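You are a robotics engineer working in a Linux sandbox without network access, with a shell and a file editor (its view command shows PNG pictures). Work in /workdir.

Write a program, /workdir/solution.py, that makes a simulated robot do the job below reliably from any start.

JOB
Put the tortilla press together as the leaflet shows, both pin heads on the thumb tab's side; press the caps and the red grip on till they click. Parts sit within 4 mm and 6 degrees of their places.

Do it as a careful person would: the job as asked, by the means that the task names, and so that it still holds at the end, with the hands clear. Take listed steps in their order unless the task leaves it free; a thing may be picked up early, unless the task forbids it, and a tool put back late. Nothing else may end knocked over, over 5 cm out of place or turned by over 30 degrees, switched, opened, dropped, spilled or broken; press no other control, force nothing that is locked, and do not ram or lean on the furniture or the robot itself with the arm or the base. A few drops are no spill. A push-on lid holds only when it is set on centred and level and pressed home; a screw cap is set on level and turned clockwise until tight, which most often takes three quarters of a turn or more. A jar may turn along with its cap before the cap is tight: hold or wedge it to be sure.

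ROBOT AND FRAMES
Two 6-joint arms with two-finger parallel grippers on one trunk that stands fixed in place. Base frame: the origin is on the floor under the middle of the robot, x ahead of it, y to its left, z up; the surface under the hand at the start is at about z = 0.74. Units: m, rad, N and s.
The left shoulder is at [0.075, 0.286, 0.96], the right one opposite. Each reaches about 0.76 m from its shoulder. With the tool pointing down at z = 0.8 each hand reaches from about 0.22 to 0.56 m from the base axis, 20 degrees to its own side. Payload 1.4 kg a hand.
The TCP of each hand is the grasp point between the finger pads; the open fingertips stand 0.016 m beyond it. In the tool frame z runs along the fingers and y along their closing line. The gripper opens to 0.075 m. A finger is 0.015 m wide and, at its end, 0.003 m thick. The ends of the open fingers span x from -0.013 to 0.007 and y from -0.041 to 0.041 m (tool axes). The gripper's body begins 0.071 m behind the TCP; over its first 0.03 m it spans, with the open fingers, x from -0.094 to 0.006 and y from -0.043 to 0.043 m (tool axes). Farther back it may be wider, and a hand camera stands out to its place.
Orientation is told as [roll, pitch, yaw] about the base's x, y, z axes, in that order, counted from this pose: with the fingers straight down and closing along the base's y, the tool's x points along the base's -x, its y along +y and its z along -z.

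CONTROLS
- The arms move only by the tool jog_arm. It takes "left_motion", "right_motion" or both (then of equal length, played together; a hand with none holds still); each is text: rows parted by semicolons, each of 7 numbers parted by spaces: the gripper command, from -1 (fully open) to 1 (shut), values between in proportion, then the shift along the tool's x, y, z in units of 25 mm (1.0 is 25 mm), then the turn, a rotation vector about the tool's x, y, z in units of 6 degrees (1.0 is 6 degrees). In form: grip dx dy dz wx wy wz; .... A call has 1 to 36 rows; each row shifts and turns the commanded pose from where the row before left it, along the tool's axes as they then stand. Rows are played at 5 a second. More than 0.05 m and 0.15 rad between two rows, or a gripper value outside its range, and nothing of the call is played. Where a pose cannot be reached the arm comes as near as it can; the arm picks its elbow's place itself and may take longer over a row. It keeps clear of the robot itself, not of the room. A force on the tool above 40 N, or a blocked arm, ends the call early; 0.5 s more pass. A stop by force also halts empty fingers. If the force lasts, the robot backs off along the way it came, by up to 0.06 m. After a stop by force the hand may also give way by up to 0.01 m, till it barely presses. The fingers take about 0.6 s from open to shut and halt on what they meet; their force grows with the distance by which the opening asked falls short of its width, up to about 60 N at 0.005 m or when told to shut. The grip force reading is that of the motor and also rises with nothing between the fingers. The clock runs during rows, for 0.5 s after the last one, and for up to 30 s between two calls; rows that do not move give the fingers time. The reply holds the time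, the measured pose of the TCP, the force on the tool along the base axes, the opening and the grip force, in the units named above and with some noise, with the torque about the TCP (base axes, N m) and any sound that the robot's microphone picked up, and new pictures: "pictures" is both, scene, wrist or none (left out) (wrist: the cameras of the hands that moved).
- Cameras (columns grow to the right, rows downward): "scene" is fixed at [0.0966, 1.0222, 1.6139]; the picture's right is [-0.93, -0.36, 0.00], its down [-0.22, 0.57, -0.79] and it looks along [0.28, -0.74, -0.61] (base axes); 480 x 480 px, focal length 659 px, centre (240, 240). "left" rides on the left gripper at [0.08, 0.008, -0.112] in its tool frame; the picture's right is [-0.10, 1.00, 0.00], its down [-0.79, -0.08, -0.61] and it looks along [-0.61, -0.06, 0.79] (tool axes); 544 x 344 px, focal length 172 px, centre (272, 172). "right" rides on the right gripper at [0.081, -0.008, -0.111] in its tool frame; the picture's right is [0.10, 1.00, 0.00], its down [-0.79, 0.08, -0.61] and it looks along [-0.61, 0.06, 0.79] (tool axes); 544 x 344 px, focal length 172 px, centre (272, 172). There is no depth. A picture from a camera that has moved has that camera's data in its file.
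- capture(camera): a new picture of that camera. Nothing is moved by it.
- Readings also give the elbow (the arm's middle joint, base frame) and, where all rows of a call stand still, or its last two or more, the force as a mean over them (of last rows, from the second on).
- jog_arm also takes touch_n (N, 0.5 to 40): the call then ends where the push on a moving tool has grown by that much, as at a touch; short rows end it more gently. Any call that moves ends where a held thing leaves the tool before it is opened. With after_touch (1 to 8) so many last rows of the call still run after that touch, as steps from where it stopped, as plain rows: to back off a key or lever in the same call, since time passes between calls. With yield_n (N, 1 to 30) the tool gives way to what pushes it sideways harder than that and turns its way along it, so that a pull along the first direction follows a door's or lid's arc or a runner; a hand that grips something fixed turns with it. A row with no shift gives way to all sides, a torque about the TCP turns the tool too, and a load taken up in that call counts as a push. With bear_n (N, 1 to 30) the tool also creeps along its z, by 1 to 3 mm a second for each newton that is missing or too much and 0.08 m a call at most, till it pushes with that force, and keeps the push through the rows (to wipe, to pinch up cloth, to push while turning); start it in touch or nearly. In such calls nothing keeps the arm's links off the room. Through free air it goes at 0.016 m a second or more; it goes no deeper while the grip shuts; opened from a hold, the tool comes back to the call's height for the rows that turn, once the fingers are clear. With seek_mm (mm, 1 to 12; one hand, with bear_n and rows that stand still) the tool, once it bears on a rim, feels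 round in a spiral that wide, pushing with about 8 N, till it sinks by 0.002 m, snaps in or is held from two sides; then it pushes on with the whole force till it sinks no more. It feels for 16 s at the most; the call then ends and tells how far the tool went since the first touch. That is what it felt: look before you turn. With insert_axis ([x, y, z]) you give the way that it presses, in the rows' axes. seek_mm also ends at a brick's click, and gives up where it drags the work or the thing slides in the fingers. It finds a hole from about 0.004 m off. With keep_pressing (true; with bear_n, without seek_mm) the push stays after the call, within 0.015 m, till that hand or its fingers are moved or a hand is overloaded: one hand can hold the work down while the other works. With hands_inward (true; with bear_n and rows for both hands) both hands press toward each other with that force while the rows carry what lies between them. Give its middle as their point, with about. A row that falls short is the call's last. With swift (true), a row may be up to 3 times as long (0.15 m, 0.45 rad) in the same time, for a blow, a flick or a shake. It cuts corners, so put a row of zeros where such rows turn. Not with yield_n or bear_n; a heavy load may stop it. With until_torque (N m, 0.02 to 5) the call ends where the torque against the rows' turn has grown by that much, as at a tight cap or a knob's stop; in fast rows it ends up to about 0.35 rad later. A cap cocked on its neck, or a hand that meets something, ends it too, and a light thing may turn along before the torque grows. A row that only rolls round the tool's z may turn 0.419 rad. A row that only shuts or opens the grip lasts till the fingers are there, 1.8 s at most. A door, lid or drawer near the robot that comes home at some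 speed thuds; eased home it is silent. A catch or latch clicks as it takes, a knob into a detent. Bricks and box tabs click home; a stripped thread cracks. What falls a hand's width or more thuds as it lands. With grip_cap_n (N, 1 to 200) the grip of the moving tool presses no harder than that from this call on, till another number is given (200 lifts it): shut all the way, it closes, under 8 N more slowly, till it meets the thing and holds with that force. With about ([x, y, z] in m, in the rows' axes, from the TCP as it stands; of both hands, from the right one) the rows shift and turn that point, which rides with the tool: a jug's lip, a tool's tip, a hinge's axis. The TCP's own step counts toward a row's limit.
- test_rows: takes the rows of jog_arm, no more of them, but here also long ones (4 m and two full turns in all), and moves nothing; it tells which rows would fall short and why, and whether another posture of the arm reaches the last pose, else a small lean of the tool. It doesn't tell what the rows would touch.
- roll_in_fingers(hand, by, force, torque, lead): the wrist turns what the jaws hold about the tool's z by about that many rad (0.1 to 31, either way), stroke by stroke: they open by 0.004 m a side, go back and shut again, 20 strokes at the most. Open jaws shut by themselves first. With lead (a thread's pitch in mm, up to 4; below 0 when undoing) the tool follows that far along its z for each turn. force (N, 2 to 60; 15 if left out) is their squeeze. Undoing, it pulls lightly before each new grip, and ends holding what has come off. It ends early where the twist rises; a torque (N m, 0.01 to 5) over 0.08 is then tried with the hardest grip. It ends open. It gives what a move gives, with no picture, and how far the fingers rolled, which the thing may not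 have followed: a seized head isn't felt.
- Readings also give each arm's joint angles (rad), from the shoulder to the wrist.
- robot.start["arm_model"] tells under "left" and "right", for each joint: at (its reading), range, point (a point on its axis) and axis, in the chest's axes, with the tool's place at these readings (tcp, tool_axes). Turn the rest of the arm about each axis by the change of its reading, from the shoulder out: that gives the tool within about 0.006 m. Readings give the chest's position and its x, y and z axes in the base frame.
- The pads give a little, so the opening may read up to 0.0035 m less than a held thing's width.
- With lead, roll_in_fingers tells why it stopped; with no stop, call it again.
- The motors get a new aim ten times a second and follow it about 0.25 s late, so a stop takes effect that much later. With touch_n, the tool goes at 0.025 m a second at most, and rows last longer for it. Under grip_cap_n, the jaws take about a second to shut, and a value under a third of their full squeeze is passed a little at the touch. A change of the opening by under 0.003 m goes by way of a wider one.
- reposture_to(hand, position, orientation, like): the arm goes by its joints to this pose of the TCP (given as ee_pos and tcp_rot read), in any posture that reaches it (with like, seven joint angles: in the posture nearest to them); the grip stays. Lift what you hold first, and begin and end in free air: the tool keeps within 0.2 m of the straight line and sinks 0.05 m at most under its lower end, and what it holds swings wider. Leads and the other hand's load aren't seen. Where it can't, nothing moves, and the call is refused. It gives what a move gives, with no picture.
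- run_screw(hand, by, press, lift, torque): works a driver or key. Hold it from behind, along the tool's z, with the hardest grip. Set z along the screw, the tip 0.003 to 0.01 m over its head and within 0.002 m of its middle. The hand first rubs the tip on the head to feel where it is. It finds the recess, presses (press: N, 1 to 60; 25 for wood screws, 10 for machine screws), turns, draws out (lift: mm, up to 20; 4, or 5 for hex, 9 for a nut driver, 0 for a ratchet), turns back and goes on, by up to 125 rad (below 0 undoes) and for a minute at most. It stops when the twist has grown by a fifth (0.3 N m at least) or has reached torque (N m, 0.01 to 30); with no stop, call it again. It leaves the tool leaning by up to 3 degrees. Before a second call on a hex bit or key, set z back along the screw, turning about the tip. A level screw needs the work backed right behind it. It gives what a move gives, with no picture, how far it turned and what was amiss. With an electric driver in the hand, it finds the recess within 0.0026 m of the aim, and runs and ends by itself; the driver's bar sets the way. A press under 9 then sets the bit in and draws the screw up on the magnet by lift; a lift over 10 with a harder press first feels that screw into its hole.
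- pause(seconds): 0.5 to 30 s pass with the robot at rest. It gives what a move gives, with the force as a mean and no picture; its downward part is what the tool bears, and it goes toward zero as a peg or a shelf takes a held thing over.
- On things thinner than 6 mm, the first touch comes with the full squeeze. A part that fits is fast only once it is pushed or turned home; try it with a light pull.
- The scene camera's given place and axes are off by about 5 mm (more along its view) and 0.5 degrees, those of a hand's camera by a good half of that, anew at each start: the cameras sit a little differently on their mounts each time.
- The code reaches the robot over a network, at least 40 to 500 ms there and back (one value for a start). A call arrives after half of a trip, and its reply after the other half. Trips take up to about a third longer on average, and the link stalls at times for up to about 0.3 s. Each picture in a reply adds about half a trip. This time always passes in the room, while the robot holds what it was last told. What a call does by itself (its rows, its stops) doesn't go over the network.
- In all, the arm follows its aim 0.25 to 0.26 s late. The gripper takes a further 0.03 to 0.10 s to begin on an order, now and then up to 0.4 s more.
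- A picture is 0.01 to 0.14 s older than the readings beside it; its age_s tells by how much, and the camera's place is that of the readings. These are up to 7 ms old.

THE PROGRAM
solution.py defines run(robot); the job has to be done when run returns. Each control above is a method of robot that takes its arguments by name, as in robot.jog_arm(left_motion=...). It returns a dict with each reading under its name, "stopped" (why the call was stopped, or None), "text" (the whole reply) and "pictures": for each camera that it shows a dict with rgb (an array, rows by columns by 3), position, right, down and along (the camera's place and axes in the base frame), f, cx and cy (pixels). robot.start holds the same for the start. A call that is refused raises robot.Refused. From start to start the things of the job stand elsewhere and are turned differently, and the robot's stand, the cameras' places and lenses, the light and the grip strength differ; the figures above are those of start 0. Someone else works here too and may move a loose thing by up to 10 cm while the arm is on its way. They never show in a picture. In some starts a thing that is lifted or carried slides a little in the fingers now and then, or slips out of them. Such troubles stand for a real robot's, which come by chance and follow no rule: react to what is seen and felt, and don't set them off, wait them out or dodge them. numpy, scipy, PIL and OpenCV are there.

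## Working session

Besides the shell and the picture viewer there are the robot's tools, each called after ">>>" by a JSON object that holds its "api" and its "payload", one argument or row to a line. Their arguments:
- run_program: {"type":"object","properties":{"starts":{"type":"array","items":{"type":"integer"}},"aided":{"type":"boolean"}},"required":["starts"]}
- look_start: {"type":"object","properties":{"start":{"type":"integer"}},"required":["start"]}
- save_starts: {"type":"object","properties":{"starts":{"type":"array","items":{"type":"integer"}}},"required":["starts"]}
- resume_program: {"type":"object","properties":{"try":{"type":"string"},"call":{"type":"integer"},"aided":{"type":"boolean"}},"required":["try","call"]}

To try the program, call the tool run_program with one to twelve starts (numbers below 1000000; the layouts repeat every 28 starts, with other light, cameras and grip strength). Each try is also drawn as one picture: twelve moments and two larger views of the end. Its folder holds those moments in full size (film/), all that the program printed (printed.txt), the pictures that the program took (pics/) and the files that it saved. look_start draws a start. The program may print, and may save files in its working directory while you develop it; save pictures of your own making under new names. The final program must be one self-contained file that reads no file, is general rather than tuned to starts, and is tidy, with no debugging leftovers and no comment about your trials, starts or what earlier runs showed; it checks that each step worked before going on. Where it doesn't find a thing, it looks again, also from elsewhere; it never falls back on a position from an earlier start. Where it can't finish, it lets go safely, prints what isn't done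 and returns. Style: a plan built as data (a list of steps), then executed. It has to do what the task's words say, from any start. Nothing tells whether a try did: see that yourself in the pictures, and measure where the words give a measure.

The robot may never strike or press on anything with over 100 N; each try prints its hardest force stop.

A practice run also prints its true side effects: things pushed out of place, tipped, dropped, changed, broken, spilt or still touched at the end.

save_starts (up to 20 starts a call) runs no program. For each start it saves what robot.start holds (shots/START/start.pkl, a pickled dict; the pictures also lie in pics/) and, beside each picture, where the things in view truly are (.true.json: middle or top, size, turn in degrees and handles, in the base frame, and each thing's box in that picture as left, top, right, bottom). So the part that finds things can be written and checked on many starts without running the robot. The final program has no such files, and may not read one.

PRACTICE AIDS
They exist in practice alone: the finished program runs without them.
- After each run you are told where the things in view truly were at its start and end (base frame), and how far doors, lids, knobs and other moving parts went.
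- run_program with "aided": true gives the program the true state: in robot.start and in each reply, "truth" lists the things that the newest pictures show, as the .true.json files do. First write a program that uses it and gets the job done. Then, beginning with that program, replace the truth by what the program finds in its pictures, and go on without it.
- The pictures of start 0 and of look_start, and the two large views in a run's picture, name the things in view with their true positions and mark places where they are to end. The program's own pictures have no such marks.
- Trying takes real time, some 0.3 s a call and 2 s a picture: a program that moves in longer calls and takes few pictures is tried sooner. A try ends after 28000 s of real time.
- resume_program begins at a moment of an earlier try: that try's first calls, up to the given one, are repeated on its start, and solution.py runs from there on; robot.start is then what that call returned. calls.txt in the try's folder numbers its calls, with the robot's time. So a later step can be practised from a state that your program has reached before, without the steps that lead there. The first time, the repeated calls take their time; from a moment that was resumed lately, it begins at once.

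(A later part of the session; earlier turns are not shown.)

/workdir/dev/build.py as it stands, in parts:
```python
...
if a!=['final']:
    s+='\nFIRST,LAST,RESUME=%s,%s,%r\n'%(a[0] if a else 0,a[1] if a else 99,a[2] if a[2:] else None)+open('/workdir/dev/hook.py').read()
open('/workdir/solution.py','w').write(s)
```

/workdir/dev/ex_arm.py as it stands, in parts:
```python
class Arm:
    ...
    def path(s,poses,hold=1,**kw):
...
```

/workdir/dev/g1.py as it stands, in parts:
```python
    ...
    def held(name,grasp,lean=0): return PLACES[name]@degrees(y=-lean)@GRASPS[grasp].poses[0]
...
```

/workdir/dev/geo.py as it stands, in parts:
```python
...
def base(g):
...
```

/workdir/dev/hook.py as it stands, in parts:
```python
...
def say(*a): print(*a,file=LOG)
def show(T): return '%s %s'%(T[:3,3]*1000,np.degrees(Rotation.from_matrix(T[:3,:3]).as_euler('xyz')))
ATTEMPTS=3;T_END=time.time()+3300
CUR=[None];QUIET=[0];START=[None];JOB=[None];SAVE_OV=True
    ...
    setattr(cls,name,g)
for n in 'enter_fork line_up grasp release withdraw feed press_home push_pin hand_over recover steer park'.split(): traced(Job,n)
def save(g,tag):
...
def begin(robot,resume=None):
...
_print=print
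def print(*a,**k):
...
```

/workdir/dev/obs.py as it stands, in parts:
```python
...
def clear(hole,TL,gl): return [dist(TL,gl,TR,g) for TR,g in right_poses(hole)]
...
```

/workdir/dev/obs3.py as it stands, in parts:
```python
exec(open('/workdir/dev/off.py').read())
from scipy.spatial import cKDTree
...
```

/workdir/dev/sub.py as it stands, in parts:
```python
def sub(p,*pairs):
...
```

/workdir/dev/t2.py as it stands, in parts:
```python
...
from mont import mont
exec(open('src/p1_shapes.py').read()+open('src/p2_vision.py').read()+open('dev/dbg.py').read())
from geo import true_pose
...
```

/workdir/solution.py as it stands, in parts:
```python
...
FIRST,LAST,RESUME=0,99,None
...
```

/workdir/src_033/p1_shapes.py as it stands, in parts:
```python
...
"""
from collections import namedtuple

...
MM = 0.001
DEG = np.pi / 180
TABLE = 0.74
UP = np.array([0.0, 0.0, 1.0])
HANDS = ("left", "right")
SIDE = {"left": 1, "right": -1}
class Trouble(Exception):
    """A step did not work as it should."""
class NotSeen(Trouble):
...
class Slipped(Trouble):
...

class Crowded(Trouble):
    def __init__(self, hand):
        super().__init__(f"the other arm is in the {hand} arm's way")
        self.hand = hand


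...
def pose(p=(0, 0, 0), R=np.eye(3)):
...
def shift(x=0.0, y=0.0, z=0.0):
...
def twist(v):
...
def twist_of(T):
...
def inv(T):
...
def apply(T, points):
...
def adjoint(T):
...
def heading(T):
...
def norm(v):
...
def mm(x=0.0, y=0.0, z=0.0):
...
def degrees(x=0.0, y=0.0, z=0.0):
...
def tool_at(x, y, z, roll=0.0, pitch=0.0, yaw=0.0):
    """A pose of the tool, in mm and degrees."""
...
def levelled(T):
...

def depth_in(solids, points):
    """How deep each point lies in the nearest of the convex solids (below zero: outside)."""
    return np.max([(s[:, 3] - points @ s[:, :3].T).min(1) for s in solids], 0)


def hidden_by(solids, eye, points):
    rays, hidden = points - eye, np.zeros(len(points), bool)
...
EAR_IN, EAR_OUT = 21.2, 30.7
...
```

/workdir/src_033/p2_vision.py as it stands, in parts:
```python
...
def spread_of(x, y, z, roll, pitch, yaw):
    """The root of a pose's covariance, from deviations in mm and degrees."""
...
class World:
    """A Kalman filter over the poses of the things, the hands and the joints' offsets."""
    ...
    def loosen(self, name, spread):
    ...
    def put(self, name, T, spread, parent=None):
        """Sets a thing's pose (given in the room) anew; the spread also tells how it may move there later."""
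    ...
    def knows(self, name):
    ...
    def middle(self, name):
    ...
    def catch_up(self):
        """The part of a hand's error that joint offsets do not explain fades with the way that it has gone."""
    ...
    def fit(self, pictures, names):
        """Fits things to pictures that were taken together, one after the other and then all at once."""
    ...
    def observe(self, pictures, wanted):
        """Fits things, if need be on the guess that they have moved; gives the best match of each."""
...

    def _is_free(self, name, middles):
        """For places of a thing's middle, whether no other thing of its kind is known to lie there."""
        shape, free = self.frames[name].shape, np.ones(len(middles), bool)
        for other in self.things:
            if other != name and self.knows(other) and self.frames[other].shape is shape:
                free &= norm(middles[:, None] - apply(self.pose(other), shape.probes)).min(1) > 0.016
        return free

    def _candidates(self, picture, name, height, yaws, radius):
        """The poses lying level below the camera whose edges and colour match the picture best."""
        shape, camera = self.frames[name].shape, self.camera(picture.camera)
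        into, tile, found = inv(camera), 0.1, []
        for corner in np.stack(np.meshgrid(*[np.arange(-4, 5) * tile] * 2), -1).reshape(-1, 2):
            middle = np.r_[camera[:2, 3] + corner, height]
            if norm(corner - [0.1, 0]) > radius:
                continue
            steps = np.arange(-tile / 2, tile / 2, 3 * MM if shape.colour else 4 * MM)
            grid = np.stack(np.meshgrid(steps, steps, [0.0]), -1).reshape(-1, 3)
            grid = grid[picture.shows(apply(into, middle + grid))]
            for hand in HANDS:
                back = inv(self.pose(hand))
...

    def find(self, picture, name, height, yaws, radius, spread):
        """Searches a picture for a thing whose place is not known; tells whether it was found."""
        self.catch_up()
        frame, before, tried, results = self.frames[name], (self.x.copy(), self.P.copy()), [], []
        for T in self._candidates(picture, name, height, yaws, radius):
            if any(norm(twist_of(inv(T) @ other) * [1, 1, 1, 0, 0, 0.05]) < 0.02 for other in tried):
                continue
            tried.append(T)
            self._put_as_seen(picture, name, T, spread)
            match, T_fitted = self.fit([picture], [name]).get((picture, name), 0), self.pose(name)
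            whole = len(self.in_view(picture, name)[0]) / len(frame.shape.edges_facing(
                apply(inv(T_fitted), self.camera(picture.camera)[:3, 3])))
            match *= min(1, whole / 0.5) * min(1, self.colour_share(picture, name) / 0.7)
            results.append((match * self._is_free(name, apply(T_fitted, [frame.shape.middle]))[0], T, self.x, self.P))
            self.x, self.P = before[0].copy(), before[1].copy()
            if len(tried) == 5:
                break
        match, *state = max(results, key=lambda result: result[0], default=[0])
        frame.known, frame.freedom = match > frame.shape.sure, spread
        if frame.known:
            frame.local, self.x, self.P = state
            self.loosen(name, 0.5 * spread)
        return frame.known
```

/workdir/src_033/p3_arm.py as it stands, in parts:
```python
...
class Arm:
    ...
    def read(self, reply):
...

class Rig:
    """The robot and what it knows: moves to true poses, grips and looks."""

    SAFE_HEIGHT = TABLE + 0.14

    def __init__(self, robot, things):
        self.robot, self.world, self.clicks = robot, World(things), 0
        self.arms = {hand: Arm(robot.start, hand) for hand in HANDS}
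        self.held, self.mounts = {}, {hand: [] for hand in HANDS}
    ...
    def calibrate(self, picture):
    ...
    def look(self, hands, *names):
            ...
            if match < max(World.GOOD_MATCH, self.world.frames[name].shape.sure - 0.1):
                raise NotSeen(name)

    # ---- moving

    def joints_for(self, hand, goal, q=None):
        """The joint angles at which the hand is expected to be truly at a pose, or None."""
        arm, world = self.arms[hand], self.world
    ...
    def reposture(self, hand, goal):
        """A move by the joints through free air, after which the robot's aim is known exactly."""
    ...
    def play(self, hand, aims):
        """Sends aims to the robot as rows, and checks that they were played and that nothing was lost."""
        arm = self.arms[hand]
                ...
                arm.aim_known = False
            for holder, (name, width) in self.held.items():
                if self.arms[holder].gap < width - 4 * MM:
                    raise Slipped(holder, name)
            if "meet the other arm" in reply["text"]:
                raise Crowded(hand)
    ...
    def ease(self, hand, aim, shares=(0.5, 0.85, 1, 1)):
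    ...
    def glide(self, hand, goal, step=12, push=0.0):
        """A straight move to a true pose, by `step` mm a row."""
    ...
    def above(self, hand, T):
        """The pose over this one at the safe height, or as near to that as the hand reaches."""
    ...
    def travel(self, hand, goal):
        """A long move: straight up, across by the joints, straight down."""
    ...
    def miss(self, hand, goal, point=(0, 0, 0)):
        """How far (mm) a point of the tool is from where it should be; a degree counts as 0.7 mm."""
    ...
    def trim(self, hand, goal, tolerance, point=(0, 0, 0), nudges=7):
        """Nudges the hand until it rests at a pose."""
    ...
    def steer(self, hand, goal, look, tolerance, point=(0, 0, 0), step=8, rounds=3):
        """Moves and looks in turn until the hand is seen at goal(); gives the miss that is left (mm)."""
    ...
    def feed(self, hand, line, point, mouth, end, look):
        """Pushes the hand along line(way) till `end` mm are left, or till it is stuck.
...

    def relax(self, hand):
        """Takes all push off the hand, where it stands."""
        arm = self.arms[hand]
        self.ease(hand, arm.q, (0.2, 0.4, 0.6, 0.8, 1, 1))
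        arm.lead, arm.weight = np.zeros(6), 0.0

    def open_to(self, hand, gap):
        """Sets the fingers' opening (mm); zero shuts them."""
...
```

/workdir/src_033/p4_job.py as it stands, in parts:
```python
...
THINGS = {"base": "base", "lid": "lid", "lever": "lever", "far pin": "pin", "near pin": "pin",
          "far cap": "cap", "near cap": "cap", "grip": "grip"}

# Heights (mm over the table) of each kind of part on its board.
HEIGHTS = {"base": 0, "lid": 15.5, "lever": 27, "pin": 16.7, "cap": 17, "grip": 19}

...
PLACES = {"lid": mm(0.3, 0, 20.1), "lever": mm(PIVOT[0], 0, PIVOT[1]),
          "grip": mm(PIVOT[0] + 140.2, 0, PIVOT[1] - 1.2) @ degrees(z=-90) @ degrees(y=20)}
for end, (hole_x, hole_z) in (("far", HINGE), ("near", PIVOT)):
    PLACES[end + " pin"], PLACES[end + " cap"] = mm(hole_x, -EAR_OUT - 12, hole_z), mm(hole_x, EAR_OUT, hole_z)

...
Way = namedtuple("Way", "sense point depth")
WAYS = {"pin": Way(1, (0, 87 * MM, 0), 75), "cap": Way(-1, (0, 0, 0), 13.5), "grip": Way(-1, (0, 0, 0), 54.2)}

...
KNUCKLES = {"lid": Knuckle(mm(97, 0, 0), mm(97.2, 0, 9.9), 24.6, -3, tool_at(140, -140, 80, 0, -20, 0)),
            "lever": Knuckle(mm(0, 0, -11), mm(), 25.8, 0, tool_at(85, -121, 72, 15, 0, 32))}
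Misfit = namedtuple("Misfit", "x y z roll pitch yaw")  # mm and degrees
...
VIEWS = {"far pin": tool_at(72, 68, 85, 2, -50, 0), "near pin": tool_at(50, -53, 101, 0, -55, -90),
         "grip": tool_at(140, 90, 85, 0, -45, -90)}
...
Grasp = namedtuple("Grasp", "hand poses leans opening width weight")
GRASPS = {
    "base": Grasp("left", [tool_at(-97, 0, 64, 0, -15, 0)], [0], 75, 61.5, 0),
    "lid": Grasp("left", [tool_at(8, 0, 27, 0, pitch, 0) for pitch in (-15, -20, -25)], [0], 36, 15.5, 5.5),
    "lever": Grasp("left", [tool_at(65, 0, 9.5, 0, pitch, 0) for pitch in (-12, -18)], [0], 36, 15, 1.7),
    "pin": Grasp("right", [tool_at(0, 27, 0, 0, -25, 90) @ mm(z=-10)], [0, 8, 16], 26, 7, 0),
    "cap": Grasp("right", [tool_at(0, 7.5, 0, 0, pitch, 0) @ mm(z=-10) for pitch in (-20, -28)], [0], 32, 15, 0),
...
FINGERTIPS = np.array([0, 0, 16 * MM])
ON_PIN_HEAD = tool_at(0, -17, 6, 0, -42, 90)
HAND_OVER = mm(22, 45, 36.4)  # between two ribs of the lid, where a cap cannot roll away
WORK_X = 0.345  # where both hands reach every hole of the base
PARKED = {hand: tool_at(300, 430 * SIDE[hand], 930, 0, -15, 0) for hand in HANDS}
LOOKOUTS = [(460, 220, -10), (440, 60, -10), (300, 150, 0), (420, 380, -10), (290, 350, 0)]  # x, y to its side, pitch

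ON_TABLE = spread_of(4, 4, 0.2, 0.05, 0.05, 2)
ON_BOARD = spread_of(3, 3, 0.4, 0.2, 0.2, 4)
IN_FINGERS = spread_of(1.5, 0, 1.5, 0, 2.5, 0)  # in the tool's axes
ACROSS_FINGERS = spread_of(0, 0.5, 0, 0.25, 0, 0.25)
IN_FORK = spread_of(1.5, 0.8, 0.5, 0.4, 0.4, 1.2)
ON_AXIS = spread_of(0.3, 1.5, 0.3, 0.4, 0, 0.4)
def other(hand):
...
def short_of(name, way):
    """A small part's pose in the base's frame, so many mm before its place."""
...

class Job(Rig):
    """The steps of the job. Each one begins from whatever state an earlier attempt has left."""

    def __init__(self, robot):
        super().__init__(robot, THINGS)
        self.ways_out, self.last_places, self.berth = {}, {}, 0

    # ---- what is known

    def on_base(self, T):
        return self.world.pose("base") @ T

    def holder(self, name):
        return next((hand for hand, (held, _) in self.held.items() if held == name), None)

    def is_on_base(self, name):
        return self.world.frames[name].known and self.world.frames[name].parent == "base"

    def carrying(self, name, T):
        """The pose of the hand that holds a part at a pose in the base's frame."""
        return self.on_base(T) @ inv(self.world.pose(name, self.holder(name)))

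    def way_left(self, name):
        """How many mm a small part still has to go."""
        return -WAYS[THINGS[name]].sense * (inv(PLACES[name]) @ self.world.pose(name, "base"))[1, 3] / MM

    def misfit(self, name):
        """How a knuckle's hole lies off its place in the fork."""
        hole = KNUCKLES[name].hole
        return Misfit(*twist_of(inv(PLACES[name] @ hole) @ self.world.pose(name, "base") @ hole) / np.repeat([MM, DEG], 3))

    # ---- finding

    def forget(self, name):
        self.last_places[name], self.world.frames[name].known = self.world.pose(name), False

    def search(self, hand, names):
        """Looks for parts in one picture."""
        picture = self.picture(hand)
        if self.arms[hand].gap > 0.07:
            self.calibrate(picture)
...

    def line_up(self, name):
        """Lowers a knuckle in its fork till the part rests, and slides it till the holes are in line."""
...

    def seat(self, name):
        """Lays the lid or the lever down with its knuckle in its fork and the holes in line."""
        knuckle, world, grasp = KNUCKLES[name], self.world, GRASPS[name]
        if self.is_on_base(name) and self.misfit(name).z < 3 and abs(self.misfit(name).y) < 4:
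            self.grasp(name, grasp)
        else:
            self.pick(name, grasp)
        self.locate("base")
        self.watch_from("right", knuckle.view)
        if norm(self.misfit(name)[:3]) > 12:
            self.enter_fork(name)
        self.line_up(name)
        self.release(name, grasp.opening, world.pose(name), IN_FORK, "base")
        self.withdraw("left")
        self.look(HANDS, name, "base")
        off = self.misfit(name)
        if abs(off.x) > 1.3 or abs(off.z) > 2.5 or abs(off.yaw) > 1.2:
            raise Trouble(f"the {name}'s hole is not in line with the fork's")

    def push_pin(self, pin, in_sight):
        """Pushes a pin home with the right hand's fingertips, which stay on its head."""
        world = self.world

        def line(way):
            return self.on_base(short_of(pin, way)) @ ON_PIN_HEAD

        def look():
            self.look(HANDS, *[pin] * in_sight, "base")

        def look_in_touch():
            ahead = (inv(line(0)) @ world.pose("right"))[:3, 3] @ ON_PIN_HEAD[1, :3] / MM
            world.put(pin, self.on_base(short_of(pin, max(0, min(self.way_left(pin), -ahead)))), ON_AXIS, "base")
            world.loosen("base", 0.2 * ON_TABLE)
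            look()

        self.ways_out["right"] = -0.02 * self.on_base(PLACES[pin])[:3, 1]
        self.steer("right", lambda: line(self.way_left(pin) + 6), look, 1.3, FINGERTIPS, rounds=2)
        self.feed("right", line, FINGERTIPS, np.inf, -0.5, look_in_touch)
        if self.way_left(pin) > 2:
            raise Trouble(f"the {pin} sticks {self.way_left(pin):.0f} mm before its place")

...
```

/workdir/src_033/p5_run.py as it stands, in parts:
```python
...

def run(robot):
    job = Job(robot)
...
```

```bash
cd /workdir && python3 - <<'E'
exec(open('dev/sub.py').read())
sub('src/p1_shapes.py',
("from collections import namedtuple","from collections import Counter, namedtuple"),
('''class Crowded(Trouble):''','''class Askew(Trouble):
    def __init__(self, name):
        super().__init__(f"the {name} has slid in the fingers")


class Stuck(Trouble):
    def __init__(self, name, way):
        super().__init__(f"the {name} sticks {way:.0f} mm before its place")
        self.name, self.way = name, way


class Crowded(Trouble):'''),
('''def depth_in(solids, points):
    """How deep each point lies in the nearest of the convex solids (below zero: outside)."""
    return np.max([(s[:, 3] - points @ s[:, :3].T).min(1) for s in solids], 0)


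''',''))
open('dev/off.py','a').write('''def depth_in(solids, points): return np.max([(s[:, 3] - points @ s[:, :3].T).min(1) for s in solids], 0)
''')
sub('src/p2_vision.py',
('''    def _is_free(self, name, middles):''','''    def confirm(self, picture, name, T, spread, parent):
        """Tells whether a thing shows near a guessed pose; if so, it is known there from now on."""
        self.catch_up()
        frame, before = self.frames[name], (self.x.copy(), self.P.copy())
        self.put(name, T, spread, parent)
        frame.known = self.observe([picture], [name])[name] > frame.shape.sure
        if not frame.known:
            self.x, self.P = before
        return frame.known

    def _is_free(self, name, middles):'''))
sub('src/p3_arm.py',
('''class Rig:''','''# What a hand holds: the part, the fingers' gap, and the part's pose in the tool's frame when it was taken.
Hold = namedtuple("Hold", "name gap pose")


class Rig:'''),
('''                raise NotSeen(name)
''','''                raise NotSeen(name)
        for hand, hold in self.held.items():
            slide = twist_of(self.world.pose(hold.name, hand) @ inv(hold.pose))
            if norm(slide[:3]) > 10 * MM or norm(slide[3:]) > 15 * DEG:
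                raise Askew(hold.name)
'''),
('''            for holder, (name, width) in self.held.items():
                if self.arms[holder].gap < width - 4 * MM:
                    raise Slipped(holder, name)
''','''            for holder, hold in self.held.items():
                if self.arms[holder].gap < hold.gap - 4 * MM:
                    raise Slipped(holder, hold.name)
'''),
('''    def relax(self, hand):
        """Takes all push off the hand, where it stands."""
        arm = self.arms[hand]
        self.ease(hand, arm.q, (0.2, 0.4, 0.6, 0.8, 1, 1))
        arm.lead, arm.weight = np.zeros(6), 0.0
''','''    def relax(self, *hands):
        """Takes all push off hands where they stand; two that push against each other yield by turns."""
        for share in (1 / 3, 1 / 2, 1) if len(hands) > 1 else (1,):
            for hand in hands:
                arm = self.arms[hand]
                self.ease(hand, arm.aim + share * (arm.q - arm.aim), (0.2, 0.4, 0.6, 0.8, 1, 1))
                arm.lead, arm.weight = np.zeros(6), 0.0
'''))
s=open('src/p4_job.py').read()
a=s.index('class Job(Rig):')
head=s[:a]
def rep(t,x,y):
    assert t.count(x)==1,x
    return t.replace(x,y)
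head=rep(head,"mm(hole_x, EAR_OUT, hole_z)","mm(hole_x, EAR_OUT + 2.3, hole_z)")
head=rep(head,"Way(-1, (0, 0, 0), 13.5)","Way(-1, (0, 0, 0), 9)")
head=rep(head,'''    "base": Grasp("left", [tool_at(-97, 0, 64, 0, -15, 0)], [0], 75, 61.5, 0),
''','''    "base": Grasp("left", [tool_at(-97, 0, 64, 0, pitch, 0) for pitch in (-15, -30)], [0], 75, 61.5, 0),
    "base's lever": Grasp("left", [tool_at(-32, 0, 66, 0, pitch, 0) for pitch in (-12, -25)], [0], 36, 15, 0),
''')
head=rep(head,"HAND_OVER = mm(22, 45, 36.4)  # between two ribs of the lid, where a cap cannot roll away\nWORK_X = 0.345  # where both hands reach every hole of the base\n",
"HAND_OVER = mm(22, 45, 36.4)  # between two ribs of the lid, where a cap cannot roll away\nWORK_X, WORK_Y = 0.345, 0.055  # with the base here, and no farther to a side, both hands reach every hole\n")
head=rep(head,"LOOKOUTS = [(460, 220, -10), (440, 60, -10), (300, 150, 0), (420, 380, -10), (290, 350, 0)]  # x, y to its side, pitch",
"LOOKOUTS = [(460, 220), (440, 60), (300, 150), (420, 380), (290, 350)]  # x, and y to the hand's side")
head=rep(head,"IN_FINGERS =","ANYHOW = spread_of(3, 3, 5, 3, 3, 4)\nIN_FINGERS =")
head=rep(head,"# Heights (mm over the table) of each kind of part on its board.\n","# Heights (mm over the table) of each kind of part on its board.\n")
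body='''class Job(Rig):
    """The steps of the job. Each one begins from whatever state an earlier attempt has left."""

    def __init__(self, robot):
        super().__init__(robot, THINGS)
        self.done, self.berth = set(), 0
        self.ways_out, self.last_places, self.taken_from = {}, {}, {}

    # ---- what is known

    def on_base(self, T):
        return self.world.pose("base") @ T

    def holder(self, name):
        return next((hand for hand, hold in self.held.items() if hold.name == name), None)

    def is_on_base(self, name):
        return self.world.frames[name].known and self.world.frames[name].parent == "base"

    def carrying(self, name, T):
        """The pose of the hand that holds a part at a pose in the base's frame."""
        return self.on_base(T) @ inv(self.world.pose(name, self.holder(name)))

    def way_left(self, name):
        """How many mm a small part still has to go."""
        return -WAYS[THINGS[name]].sense * (inv(PLACES[name]) @ self.world.pose(name, "base"))[1, 3] / MM

    def misfit(self, name):
        """How a knuckle's hole lies off its place in the fork."""
        hole = KNUCKLES[name].hole
        return Misfit(*twist_of(inv(PLACES[name] @ hole) @ self.world.pose(name, "base") @ hole) / np.repeat([MM, DEG], 3))

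    # ---- finding

    def forget(self, name):
        frame = self.world.frames[name]
        self.last_places[name] = self.world.pose(name), frame.freedom, "base" if frame.parent == "base" else None
        frame.known = False

    def picture_from_above(self, hand):
        picture = self.picture(hand)
        if self.arms[hand].gap > 0.07:
            self.calibrate(picture)
        self.world.fit([picture], THINGS)
        return picture

    def search(self, picture, name):
        """Looks for a part where it was last, then on the boards and the table, then on the base."""
        world, kind, last = self.world, THINGS[name], self.last_places.get(name)
        if last and world.confirm(picture, name, *last):
            return
        span = 84 if kind in ("cap", "grip") else 180
        yaws = np.arange(-span, span + 1, 6) * DEG + (heading(last[0]) if last else 0)
        for rise in [0] if kind == "base" else [-4, 16]:
            if not world.knows(name):
                world.find(picture, name, TABLE + (HEIGHTS[kind] + rise) * MM, yaws, ON_TABLE if kind == "base" else ANYHOW)

    def locate(self, name):
        """Looks for a part whose place is not known, from one lookout after the other."""
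        near = self.last_places[name][0] if name in self.last_places else mm(520, 200 * SIDE[GRASPS[THINGS[name]].hand])
        near = apply(near, self.world.frames[name].shape.middle) / MM
        lookouts = [(hand, tool_at(x, y * SIDE[hand], 960, 0, -10, 0)) for x, y in LOOKOUTS for hand in HANDS]
        lookouts += [(hand, tool_at(max(290, near[0] - 30), near[1] + y, 915, 0, -10, 0)) for y in (50, -50) for hand in HANDS
                     if SIDE[hand] * (near[1] + y) > -50]
        lookouts.sort(key=lambda item: norm(item[1][:2, 3] - near[:2] * MM + [0.03, 0]) + (item[0] in self.held))
        for hand, lookout in lookouts:
            if not self.world.knows(name) and self.joints_for(hand, lookout) is not None:
                self.park(other(hand))
                self.travel(hand, lookout)
                self.search(self.picture_from_above(hand), name)
        if not self.world.knows(name):
            raise Trouble(f"the {name} is not to be found")

    def survey(self):
        """Finds the parts as they are laid out. The pin that lies nearer goes first, as it is in the way."""
        world, (x, y) = self.world, LOOKOUTS[0]
        for hand in sorted(HANDS, key=lambda hand: -SIDE[hand] * world.pose(hand)[1, 3]):
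            self.reposture(hand, tool_at(x, y * SIDE[hand], 960, 0, -10, 0))
        for hand in HANDS:
            picture = self.picture_from_above(hand)
            for name, kind in THINGS.items():
                if not world.knows(name) and (name == "base" or GRASPS[kind].hand == hand):
                    world.find(picture, name, TABLE + HEIGHTS[kind] * MM, np.arange(-30, 31, 6) * DEG,
                               ON_TABLE if kind == "base" else ON_BOARD)
        if world.knows("near pin") and world.middle("near pin")[0] < world.middle("far pin")[0]:
            world.frames["near pin"], world.frames["far pin"] = world.frames["far pin"], world.frames["near pin"]

    # ---- taking and leaving

    def park(self, hand):
        if self.miss(hand, PARKED[hand]) > 60:
            self.travel(hand, PARKED[hand])
            if hand not in self.held:
                self.reposture(hand, PARKED[hand])

    def watch_from(self, hand, view, *names):
        """Brings a hand that has nothing else to do to where its camera sees the work on the base."""
        self.open_to(hand, 0)
        self.travel(hand, self.on_base(mm(y=SIDE[hand] * self.berth) @ view))
        self.look([hand], "base", *names)

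    def grasp(self, name, grasp):
        """Shuts the fingers on a part where it lies."""
        hand, world = grasp.hand, self.world
        self.locate(name)
        for lean, hold in ((degrees(y=-angle), T) for T in grasp.poses for angle in grasp.leans):
            if all(self.joints_for(hand, mm(10, 0, z) @ world.pose(name) @ lean @ hold) is not None for z in (0, 70)):
                break
        else:
            raise Trouble(f"the {name} is out of reach")

        def target(height):
            return lambda: mm(z=height) @ world.pose(name) @ lean @ hold

        def look():
            self.look([hand], name)

        self.travel(hand, target(70)())
        self.open_to(hand, grasp.opening)
        world.loosen(name, world.frames[name].freedom)
        look()
        self.steer(hand, target(35 if name == "base" else 24), look, 3.5, rounds=2)
        if self.steer(hand, target(0), look, 3 if name == "base" else 1.7, step=6, rounds=2) > 4.5:
            raise Trouble(f"the fingers do not get round the {name}")
        before = world.pose(hand)
        self.open_to(hand, 0)
        if abs(self.arms[hand].gap / MM - grasp.width) > 3.5:
            self.open_to(hand, grasp.opening)
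            raise Trouble(f"the {name} is not between the fingers")
        if not self.is_on_base(name):
            self.taken_from[name] = world.pose(name) @ lean
        # The flat fingers centre the part and turn it into their plane; within that plane it stays as it lay.
        in_hand = twist(twist_of(inv(before) @ target(0)()) * [1, 0, 1, 0, 1, 0]) @ inv(hold)
        at_pads = adjoint(inv(in_hand) @ mm(z=10))
        at_pads[4] *= THINGS[name] not in WAYS
        world.put(name, world.pose(hand) @ in_hand, at_pads @ IN_FINGERS, hand)
        world.loosen(name, at_pads @ ACROSS_FINGERS)
        self.held[hand] = Hold(name, self.arms[hand].gap, in_hand)
        self.relax(hand)

    def bear(self, hand, weight):
        """Lets a relaxed hand take up so much (N) of the weight of what it holds."""
        arm = self.arms[hand]
        arm.weight, arm.weight_point = weight, apply(inv(self.world.pose(hand)), self.world.middle(self.held[hand].name))
        self.lean(hand, weight * UP, arm.weight_point)

    def pick(self, name, grasp):
        """Takes a part up, unless it is in that hand already."""
        hand, world = grasp.hand, self.world
        if self.holder(name) == hand:
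            return
        self.grasp(name, grasp)
        if grasp.weight:
            self.bear(hand, grasp.weight)
        self.glide(hand, mm(z=60) @ world.pose(hand), step=8)
        world.loosen(name, 0.6 * world.frames[name].freedom)
        self.look([hand], name)

    def release(self, name, T, spread, parent=None):
        """Lets go of a part, which is taken to lie at this pose from then on."""
        hand = self.holder(name)
        self.relax(hand)
        gap = self.held.pop(hand).gap
        self.world.put(name, T, spread, parent)
        self.open_to(hand, min(75, max(34, gap / MM + 19)))

    def put_back(self, hand):
        """Lays what a hand holds down where it was taken from; the base stays where it stands."""
        world, name = self.world, self.held[hand].name
        if name == "base":
            T = world.pose(name)
            self.release(name, shift(z=TABLE - T[2, 3]) @ levelled(T), ON_TABLE)
            world.loosen(name, 1.5 * ON_TABLE)
            world.loosen(hand, World.HAND_SPREAD)
        else:
            self.park(other(hand))
            goal = self.taken_from[name] @ inv(world.pose(name, hand))
            self.travel(hand, mm(z=30) @ goal)
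            self.glide(hand, mm(z=-2) @ goal, step=4)
            self.trim(hand, mm(z=-2) @ goal, 3, nudges=3)
            self.release(name, levelled(self.taken_from[name]), ANYHOW)
        self.withdraw(hand)

    def withdraw(self, hand):
        """Takes a hand back along the way that it came in, and up."""
        if hand in self.ways_out:
            out = shift(*self.ways_out.pop(hand)) @ self.world.pose(hand)
            for push in (2, 7):
                if self.miss(hand, out) > 10:
                    self.glide(hand, out, step=6, push=push)
        self.glide(hand, self.above(hand, self.world.pose(hand)))

    def bring(self, name, T, look, tolerance, point=(0, 0, 0), **options):
        """Steers a held part to a pose in the base's frame, minding this point of it most."""
        hand = self.holder(name)
        return self.steer(hand, lambda: self.carrying(name, T), look, tolerance,
                          apply(self.world.pose(name, hand), point), **options)

    def feed_part(self, name, end, enough, hands):
        """Lines a held small part up before its hole or shaft, and slides it on till `end` mm are left."""
        hand, way, world = self.holder(name), WAYS[THINGS[name]], self.world

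        def look():
            self.look(hands, name, "base")

        def look_in_touch():
            world.loosen(name, 0.15 * world.frames[name].freedom)
            world.loosen("base", 0.1 * ON_TABLE)
            look()

        world.loosen(name, 0.6 * world.frames[name].freedom)
        look()
        self.bring(name, short_of(name, way.depth + 11), look, 1.8, way.point, step=6, rounds=2)
        self.ways_out[hand] = (self.on_base(short_of(name, way.depth + 18)) - self.on_base(short_of(name, end)))[:3, 3]
        point = apply(world.pose(name, hand), way.point)
        self.feed(hand, lambda left: self.carrying(name, short_of(name, left)), point, way.depth, end, look_in_touch)
        if self.way_left(name) > enough:
            raise Stuck(name, self.way_left(name))

    def press_on(self, name, hands, against=None):
        """Slides a cap or the grip on and presses ever harder till it clicks; the other hand may press back as hard.

        Where no click is heard, a light pull tells whether the part is fast.
        """
        hand, clicks = self.holder(name), self.clicks
        axis = self.on_base(PLACES[name])[:3, 1] * WAYS[THINGS[name]].sense
        self.feed_part(name, 2.5, 6 if against else 10, hands)
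        for _ in range(11):
            if self.clicks > clicks or self.way_left(name) < -8:
                break
            if against:
                self.lean(against, -1.5 * axis, FINGERTIPS)
            self.lean(hand, 1.5 * axis, self.world.pose(name, hand)[:3, 3])
        self.relax(*HANDS if against else [hand])
        if self.clicks == clicks:
            self.glide(hand, shift(*-0.01 * axis) @ self.world.pose(hand), step=3, push=2)
            self.world.loosen("base", ON_TABLE)
            self.look(hands, name, "base")
            if self.way_left(name) > 1.5:
                raise Trouble(f"the {name} does not click")
        self.release(name, self.on_base(PLACES[name]), ON_AXIS, "base")

    def check_place(self, name, hands):
        self.look(hands, name, "base")
        if self.way_left(name) > 3:
            raise Stuck(name, self.way_left(name))

    # ---- the steps

    def draw_base(self, name):
        """Slides the base to where both hands reach all of it, but not right up to a board."""
        world = self.world
        self.locate(name)
        start = world.pose(name)
        goal = shift(WORK_X, np.clip(np.clip(0, start[1, 3] - 0.04, start[1, 3] + 0.04), -WORK_Y, WORK_Y), TABLE)
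        if norm(twist_of(inv(goal) @ start) * [1, 0.3, 0, 0, 0, 0.15]) < 0.03:
            return
        if "left" in self.held:
            self.put_back("left")
        self.park("right")
        self.grasp(name, GRASPS["base's lever" if self.is_on_base("near pin") else name])
        self.look(["left"], name)
        for _ in range(4):
            self.glide("left", goal @ inv(world.pose(name, "left")), step=10, push=10)
            if self.miss("left", goal @ inv(world.pose(name, "left")), world.pose(name, "left")[:3, 3]) < 10:
                break
        self.put_back("left")
        self.look(["left"], name)
        if norm(twist_of(inv(goal) @ world.pose(name)) * [1, 0.3, 0, 0, 0, 0.15]) > 0.035:
            raise Trouble("the base has not come along")

    def enter_fork(self, name):
        """Brings the knuckle of the lid or the lever down between the cheeks of its fork."""
        knuckle, world = KNUCKLES[name], self.world

        def place(y, z, roll=0):
            return PLACES[name] @ knuckle.foot @ mm(knuckle.x, y, knuckle.depth + z) @ degrees(x=roll) @ inv(knuckle.foot)

        def look():
            self.look(HANDS, name, "base")

        self.travel("left", self.carrying(name, place(0, 40)))
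        world.loosen(name, 0.6 * world.frames[name].freedom)
        look()
        # The knuckle has under a millimetre to spare: rolled, one corner enters first and slides to the fork's cheek.
        self.bring(name, place(-5, 12, -10), look, 1.7, knuckle.hole[:3, 3], step=6)
        for y, z, roll in ((-5, -2.6, -10), (2, -3.6, -10), (1, -13, 0)):
            self.glide("left", self.carrying(name, place(y, z, roll)), step=3)
            look()
        if self.misfit(name).z > knuckle.depth - 6:
            raise Trouble(f"the {name}'s knuckle rests on the fork")

''' + s[s.index('    def line_up(self, name):'):s.index('    def seat(self, name):')] + '''    def seat(self, name):
        """Lays the lid or the lever down with its knuckle in its fork and the holes in line."""
        knuckle, world, grasp = KNUCKLES[name], self.world, GRASPS[name]
        if self.is_on_base(name) and self.misfit(name).z < 3 and abs(self.misfit(name).y) < 4:
            self.grasp(name, grasp)
        else:
            self.pick(name, grasp)
        self.watch_from("right", knuckle.view)
        if norm(self.misfit(name)[:3]) > 12:
            self.enter_fork(name)
        self.line_up(name)
        self.release(name, world.pose(name), IN_FORK, "base")
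        self.withdraw("left")
        self.look(HANDS, name, "base")
        off = self.misfit(name)
        if abs(off.x) > 1.3 or abs(off.z) > 2.5 or abs(off.yaw) > 1.2:
            raise Trouble(f"the {name}'s hole is not in line with the fork's")

    def push_pin(self, pin, in_sight):
        """Pushes a pin home with the right hand's fingertips, which stay on its head."""
        world = self.world

        def line(way):
            return self.on_base(short_of(pin, way)) @ ON_PIN_HEAD

        def look():
            self.look(HANDS, *[pin] * in_sight, "base")

        def look_in_touch():
            ahead = (inv(line(0)) @ world.pose("right"))[:3, 3] @ ON_PIN_HEAD[1, :3] / MM
            world.put(pin, self.on_base(short_of(pin, max(0, min(self.way_left(pin), -ahead)))), ON_AXIS, "base")
            world.loosen("base", 0.2 * ON_TABLE)
            look()

        self.ways_out["right"] = -0.02 * self.on_base(PLACES[pin])[:3, 1]
        self.steer("right", lambda: line(self.way_left(pin) + 6), look, 1.6, FINGERTIPS, rounds=2)
        self.feed("right", line, FINGERTIPS, np.inf, -0.5, look_in_touch)
        if self.way_left(pin) > 2.5:
            raise Stuck(pin, self.way_left(pin))

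    def face_pin(self, pin):
        """Brings the right hand's nearly shut fingers behind a pin's head."""
        self.open_to("right", 4)
        self.travel("right", mm(z=30) @ self.on_base(short_of(pin, self.way_left(pin) + 25)) @ ON_PIN_HEAD)
        self.world.loosen(pin, ON_AXIS)
        self.look(["right"], pin, "base")
        self.glide("right", self.on_base(short_of(pin, self.way_left(pin) + 10)) @ ON_PIN_HEAD, step=8)
        self.look(["right"], "base")

    def fit_pin(self, pin, hinged):
        """Slides a pin half way in by its shaft, then pushes it home by its head."""
        if not self.is_on_base(pin):
            self.pick(pin, GRASPS["pin"])
        self.watch_from("left", VIEWS[pin], hinged)
        if self.holder(pin):
            self.travel("right", self.carrying(pin, mm(z=20) @ short_of(pin, 92)))
            try:
                self.feed_part(pin, 37, 54, HANDS)
            except Stuck as stuck:
                if stuck.way < WAYS["pin"].depth - 5:  # through the fork's cheek, but not into the knuckle
                    self.done.discard(hinged)
                raise
            self.release(pin, self.on_base(short_of(pin, self.way_left(pin))), ON_AXIS, "base")
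            self.ways_out.pop("right")
            self.glide("right", self.on_base(short_of(pin, self.way_left(pin) + 14)) @ ON_PIN_HEAD, step=8)
            self.look(HANDS, pin, "base")
            self.open_to("right", 4)
        else:
            self.face_pin(pin)
        self.push_pin(pin, in_sight=True)
        self.relax("right")
        self.withdraw("right")

    def hand_over(self, cap):
        """The right hand lays a cap on the lid, where the left hand reaches it."""
        def look():
            self.look(["right"], cap, "base")

        def place(z):
            return mm(z=z) @ HAND_OVER @ degrees(x=5)

        self.park("left")
        self.pick(cap, GRASPS["cap"])
        self.travel("right", self.carrying(cap, place(50)))
        look()
        self.bring(cap, place(12), look, 2.5, rounds=2)
        self.bring(cap, place(-0.5), look, 3, step=3, rounds=1)
        T = self.world.pose(cap, "base")
        self.release(cap, self.on_base(levelled(shift(z=HAND_OVER[2, 3] - T[2, 3]) @ T)), ON_LID)
        self.withdraw("right")
        look()

    def fit_cap(self, cap, pin):
        """The left hand presses a cap on while the right hand backs the pin's head."""
        if not self.is_on_base(cap):
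            self.locate(cap)
            if self.holder(cap) != "left":
                if self.holder(cap) or norm(self.world.pose(cap, "base")[:2, 3] - HAND_OVER[:2, 3]) > 0.04:
                    self.hand_over(cap)
                self.park("right")
                self.pick(cap, GRASPS["cap's sides"])
            self.travel("left", self.carrying(cap, mm(z=20) @ short_of(cap, 38)))
            self.look(["left"], cap, "base")
            self.face_pin(pin)
            self.push_pin(pin, in_sight=False)
            self.lean("right", 2 * self.on_base(PLACES[pin])[:3, 1], FINGERTIPS)
            self.press_on(cap, ["left"], against="right")
            for hand in HANDS:
                self.withdraw(hand)
            self.check_place(cap, ["left"])

    def fit_grip(self, grip):
        """Pushes the red grip on to the lever's round end."""
        if not self.is_on_base(grip):
            self.park("left")
            self.pick(grip, GRASPS[grip])
            self.watch_from("left", VIEWS[grip], "lever")
            self.travel("right", self.carrying(grip, mm(z=25) @ short_of(grip, 72)))
            self.press_on(grip, HANDS)
            self.ways_out.pop("right")
            self.withdraw("right")
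            self.check_place(grip, HANDS)

    def clear_hands(self):
        for hand in HANDS:
            self.park(hand)

    # ---- when something went wrong

    def free_hands(self):
        """Brings both hands out into free air."""
        if self.holder("base"):
            self.put_back(self.holder("base"))
        self.relax(*self.ways_out)
        for hand in HANDS:
            self.withdraw(hand)
            if not self.arms[hand].aim_known:
                self.reposture(hand, self.world.pose(hand))

    def recover(self, trouble, start_anew):
        """Frees the hands, puts back what has to be taken anew, and looks for what was lost from sight."""
        if isinstance(trouble, Slipped):
            del self.held[trouble.hand]
            self.forget(trouble.name)
            self.relax(trouble.hand)
        if isinstance(trouble, NotSeen) and not self.holder(trouble.name):
            self.forget(trouble.name)
        if isinstance(trouble, Crowded):
            hand, self.berth = other(trouble.hand), self.berth + 12
            self.glide(hand, mm(y=30 * SIDE[hand]) @ self.world.pose(hand))
        self.free_hands()
        for hand in list(self.held) if start_anew or isinstance(trouble, Askew) else []:
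            self.put_back(hand)
        for name in THINGS:
            if name in self.done and not self.world.frames[name].known:
                self.locate(name)
                if not self.is_on_base(name):
                    self.done.discard(name)

    def give_up(self):
        self.free_hands()
        for hand in list(self.held):
            self.put_back(hand)
        self.clear_hands()
'''
head=rep(head,"ANYHOW =","ON_LID = spread_of(3, 3, 0.3, 0.1, 0, 4)\nANYHOW =")
open('src/p4_job.py','w').write(head+body)
sub('src/p2_vision.py',
("    def _candidates(self, picture, name, height, yaws, radius):","    def _candidates(self, picture, name, height, yaws):"),
("        into, tile, found = inv(camera), 0.1, []\n","        into, tile, radius, found = inv(camera), 0.1, 0.23 if shape.colour else 0.3, []\n"),
("    def find(self, picture, name, height, yaws, radius, spread):","    def find(self, picture, name, height, yaws, spread):"),
("self._candidates(picture, name, height, yaws, radius)","self._candidates(picture, name, height, yaws)"))
open('src/p5_run.py','w').write('''

Step = namedtuple("Step", "name title action parts")
PLAN = [
    Step("survey", "find the parts", Job.survey, []),
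    Step("base", "draw the base within reach", Job.draw_base, ["base"]),
    Step("lid", "lay the lid into the low fork", Job.seat, ["lid"]),
    Step("far pin", "push the far pin through from the thumb tab's side", Job.fit_pin, ["far pin", "lid"]),
    Step("far cap", "press the far cap on", Job.fit_cap, ["far cap", "far pin"]),
    Step("lever", "lay the lever into the tall fork", Job.seat, ["lever"]),
    Step("near pin", "push the near pin through from the thumb tab's side", Job.fit_pin, ["near pin", "lever"]),
    Step("near cap", "press the near cap on", Job.fit_cap, ["near cap", "near pin"]),
    Step("grip", "press the red grip on", Job.fit_grip, ["grip"]),
    Step("clear", "take the hands clear", Job.clear_hands, []),
]
ATTEMPTS = 7


def steps_left(job):
    return [step for step in PLAN if step.name not in job.done]


def run(robot):
    job, step, trouble, failures = Job(robot), PLAN[0], None, Counter()
    while steps_left(job) and failures[step.name] < ATTEMPTS:
        try:
            if trouble:
                job.recover(trouble, start_anew=failures[step.name] % 3 == 0)
            step, trouble = steps_left(job)[0], None
            step.action(job, *step.parts)
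            job.done.add(step.name)
        except (Trouble, robot.Refused) as error:
            trouble = error
            failures[step.name] += 1
            print(f"{step.title}: {trouble}")
    if not steps_left(job):
        print("The press is put together.")
        return
    print("Not done: " + "; ".join(step.title for step in steps_left(job)))
    try:
        job.give_up(trouble)
    except (Trouble, robot.Refused) as error:
        print(f"The hands are not clear: {error}")
''')
sub('src/p4_job.py',('''    def give_up(self):
        self.free_hands()
        for hand in list(self.held):
            self.put_back(hand)
        self.clear_hands()
''','''    def give_up(self, trouble):
        self.done.clear()
        self.recover(trouble, start_anew=True)
        self.clear_hands()
'''))
s=open('dev/hook.py').read()
s=s[:s.index('def run(robot):')]+'''_Job,_run=Job,run
def wrapped(k,step):
    def action(job,*a):
        say('=====',k,step.title);n=job.robot.n;step.action(job,*a)
        job.done.add(step.name);job.play('left',[job.arms['left'].aim]);save(job,k+1);_print('%d:%d/%.0fs'%(k,job.robot.n-n,time.time()-T0),end=' ')
    return step._replace(action=action)
PLAN=[wrapped(k,s) for k,s in enumerate(PLAN)][:LAST]
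def run(robot):
    global Job,T0
    T0=time.time();job=begin(robot,RESUME);Job=lambda r:job
    if os.path.exists('/workdir/dev/fault.py') and FAULT: exec(open('/workdir/dev/fault.py').read(),globals())
    try: _run(robot)
    except SystemExit: _print('dev time limit')
    except Exception: say(traceback.format_exc());raise
'''
s=s.replace("ATTEMPTS=3;T_END=time.time()+3300","ATTEMPTS=5;T_END=time.time()+3300").replace("press_home push_pin hand_over recover steer park","press_on push_pin hand_over recover steer put_back search")
open('dev/hook.py','w').write(s)
open('dev/build.py','w').write('''"""build.py [final] | [last [resume.pkl|- [fault]]]"""
import sys,glob
a=sys.argv[1:];s=''.join(open(p).read() for p in sorted(glob.glob('/workdir/src/p[1-5]_*.py')))
if a!=['final']:
    s+='\\nLAST,RESUME,FAULT=%s,%r,%r\\n'%(a[0] if a else 99,a[1] if a[1:] and a[1]!='-' else None,a[2] if a[2:] else None)+open('/workdir/dev/hook.py').read()
open('/workdir/solution.py','w').write(s)
''')
E
python3 dev/build.py && python3 dev/lint.py && python3 -c "import solution" && rm -f dev.txt rec.pkl
```

```text
1652 lines; longest 135
```

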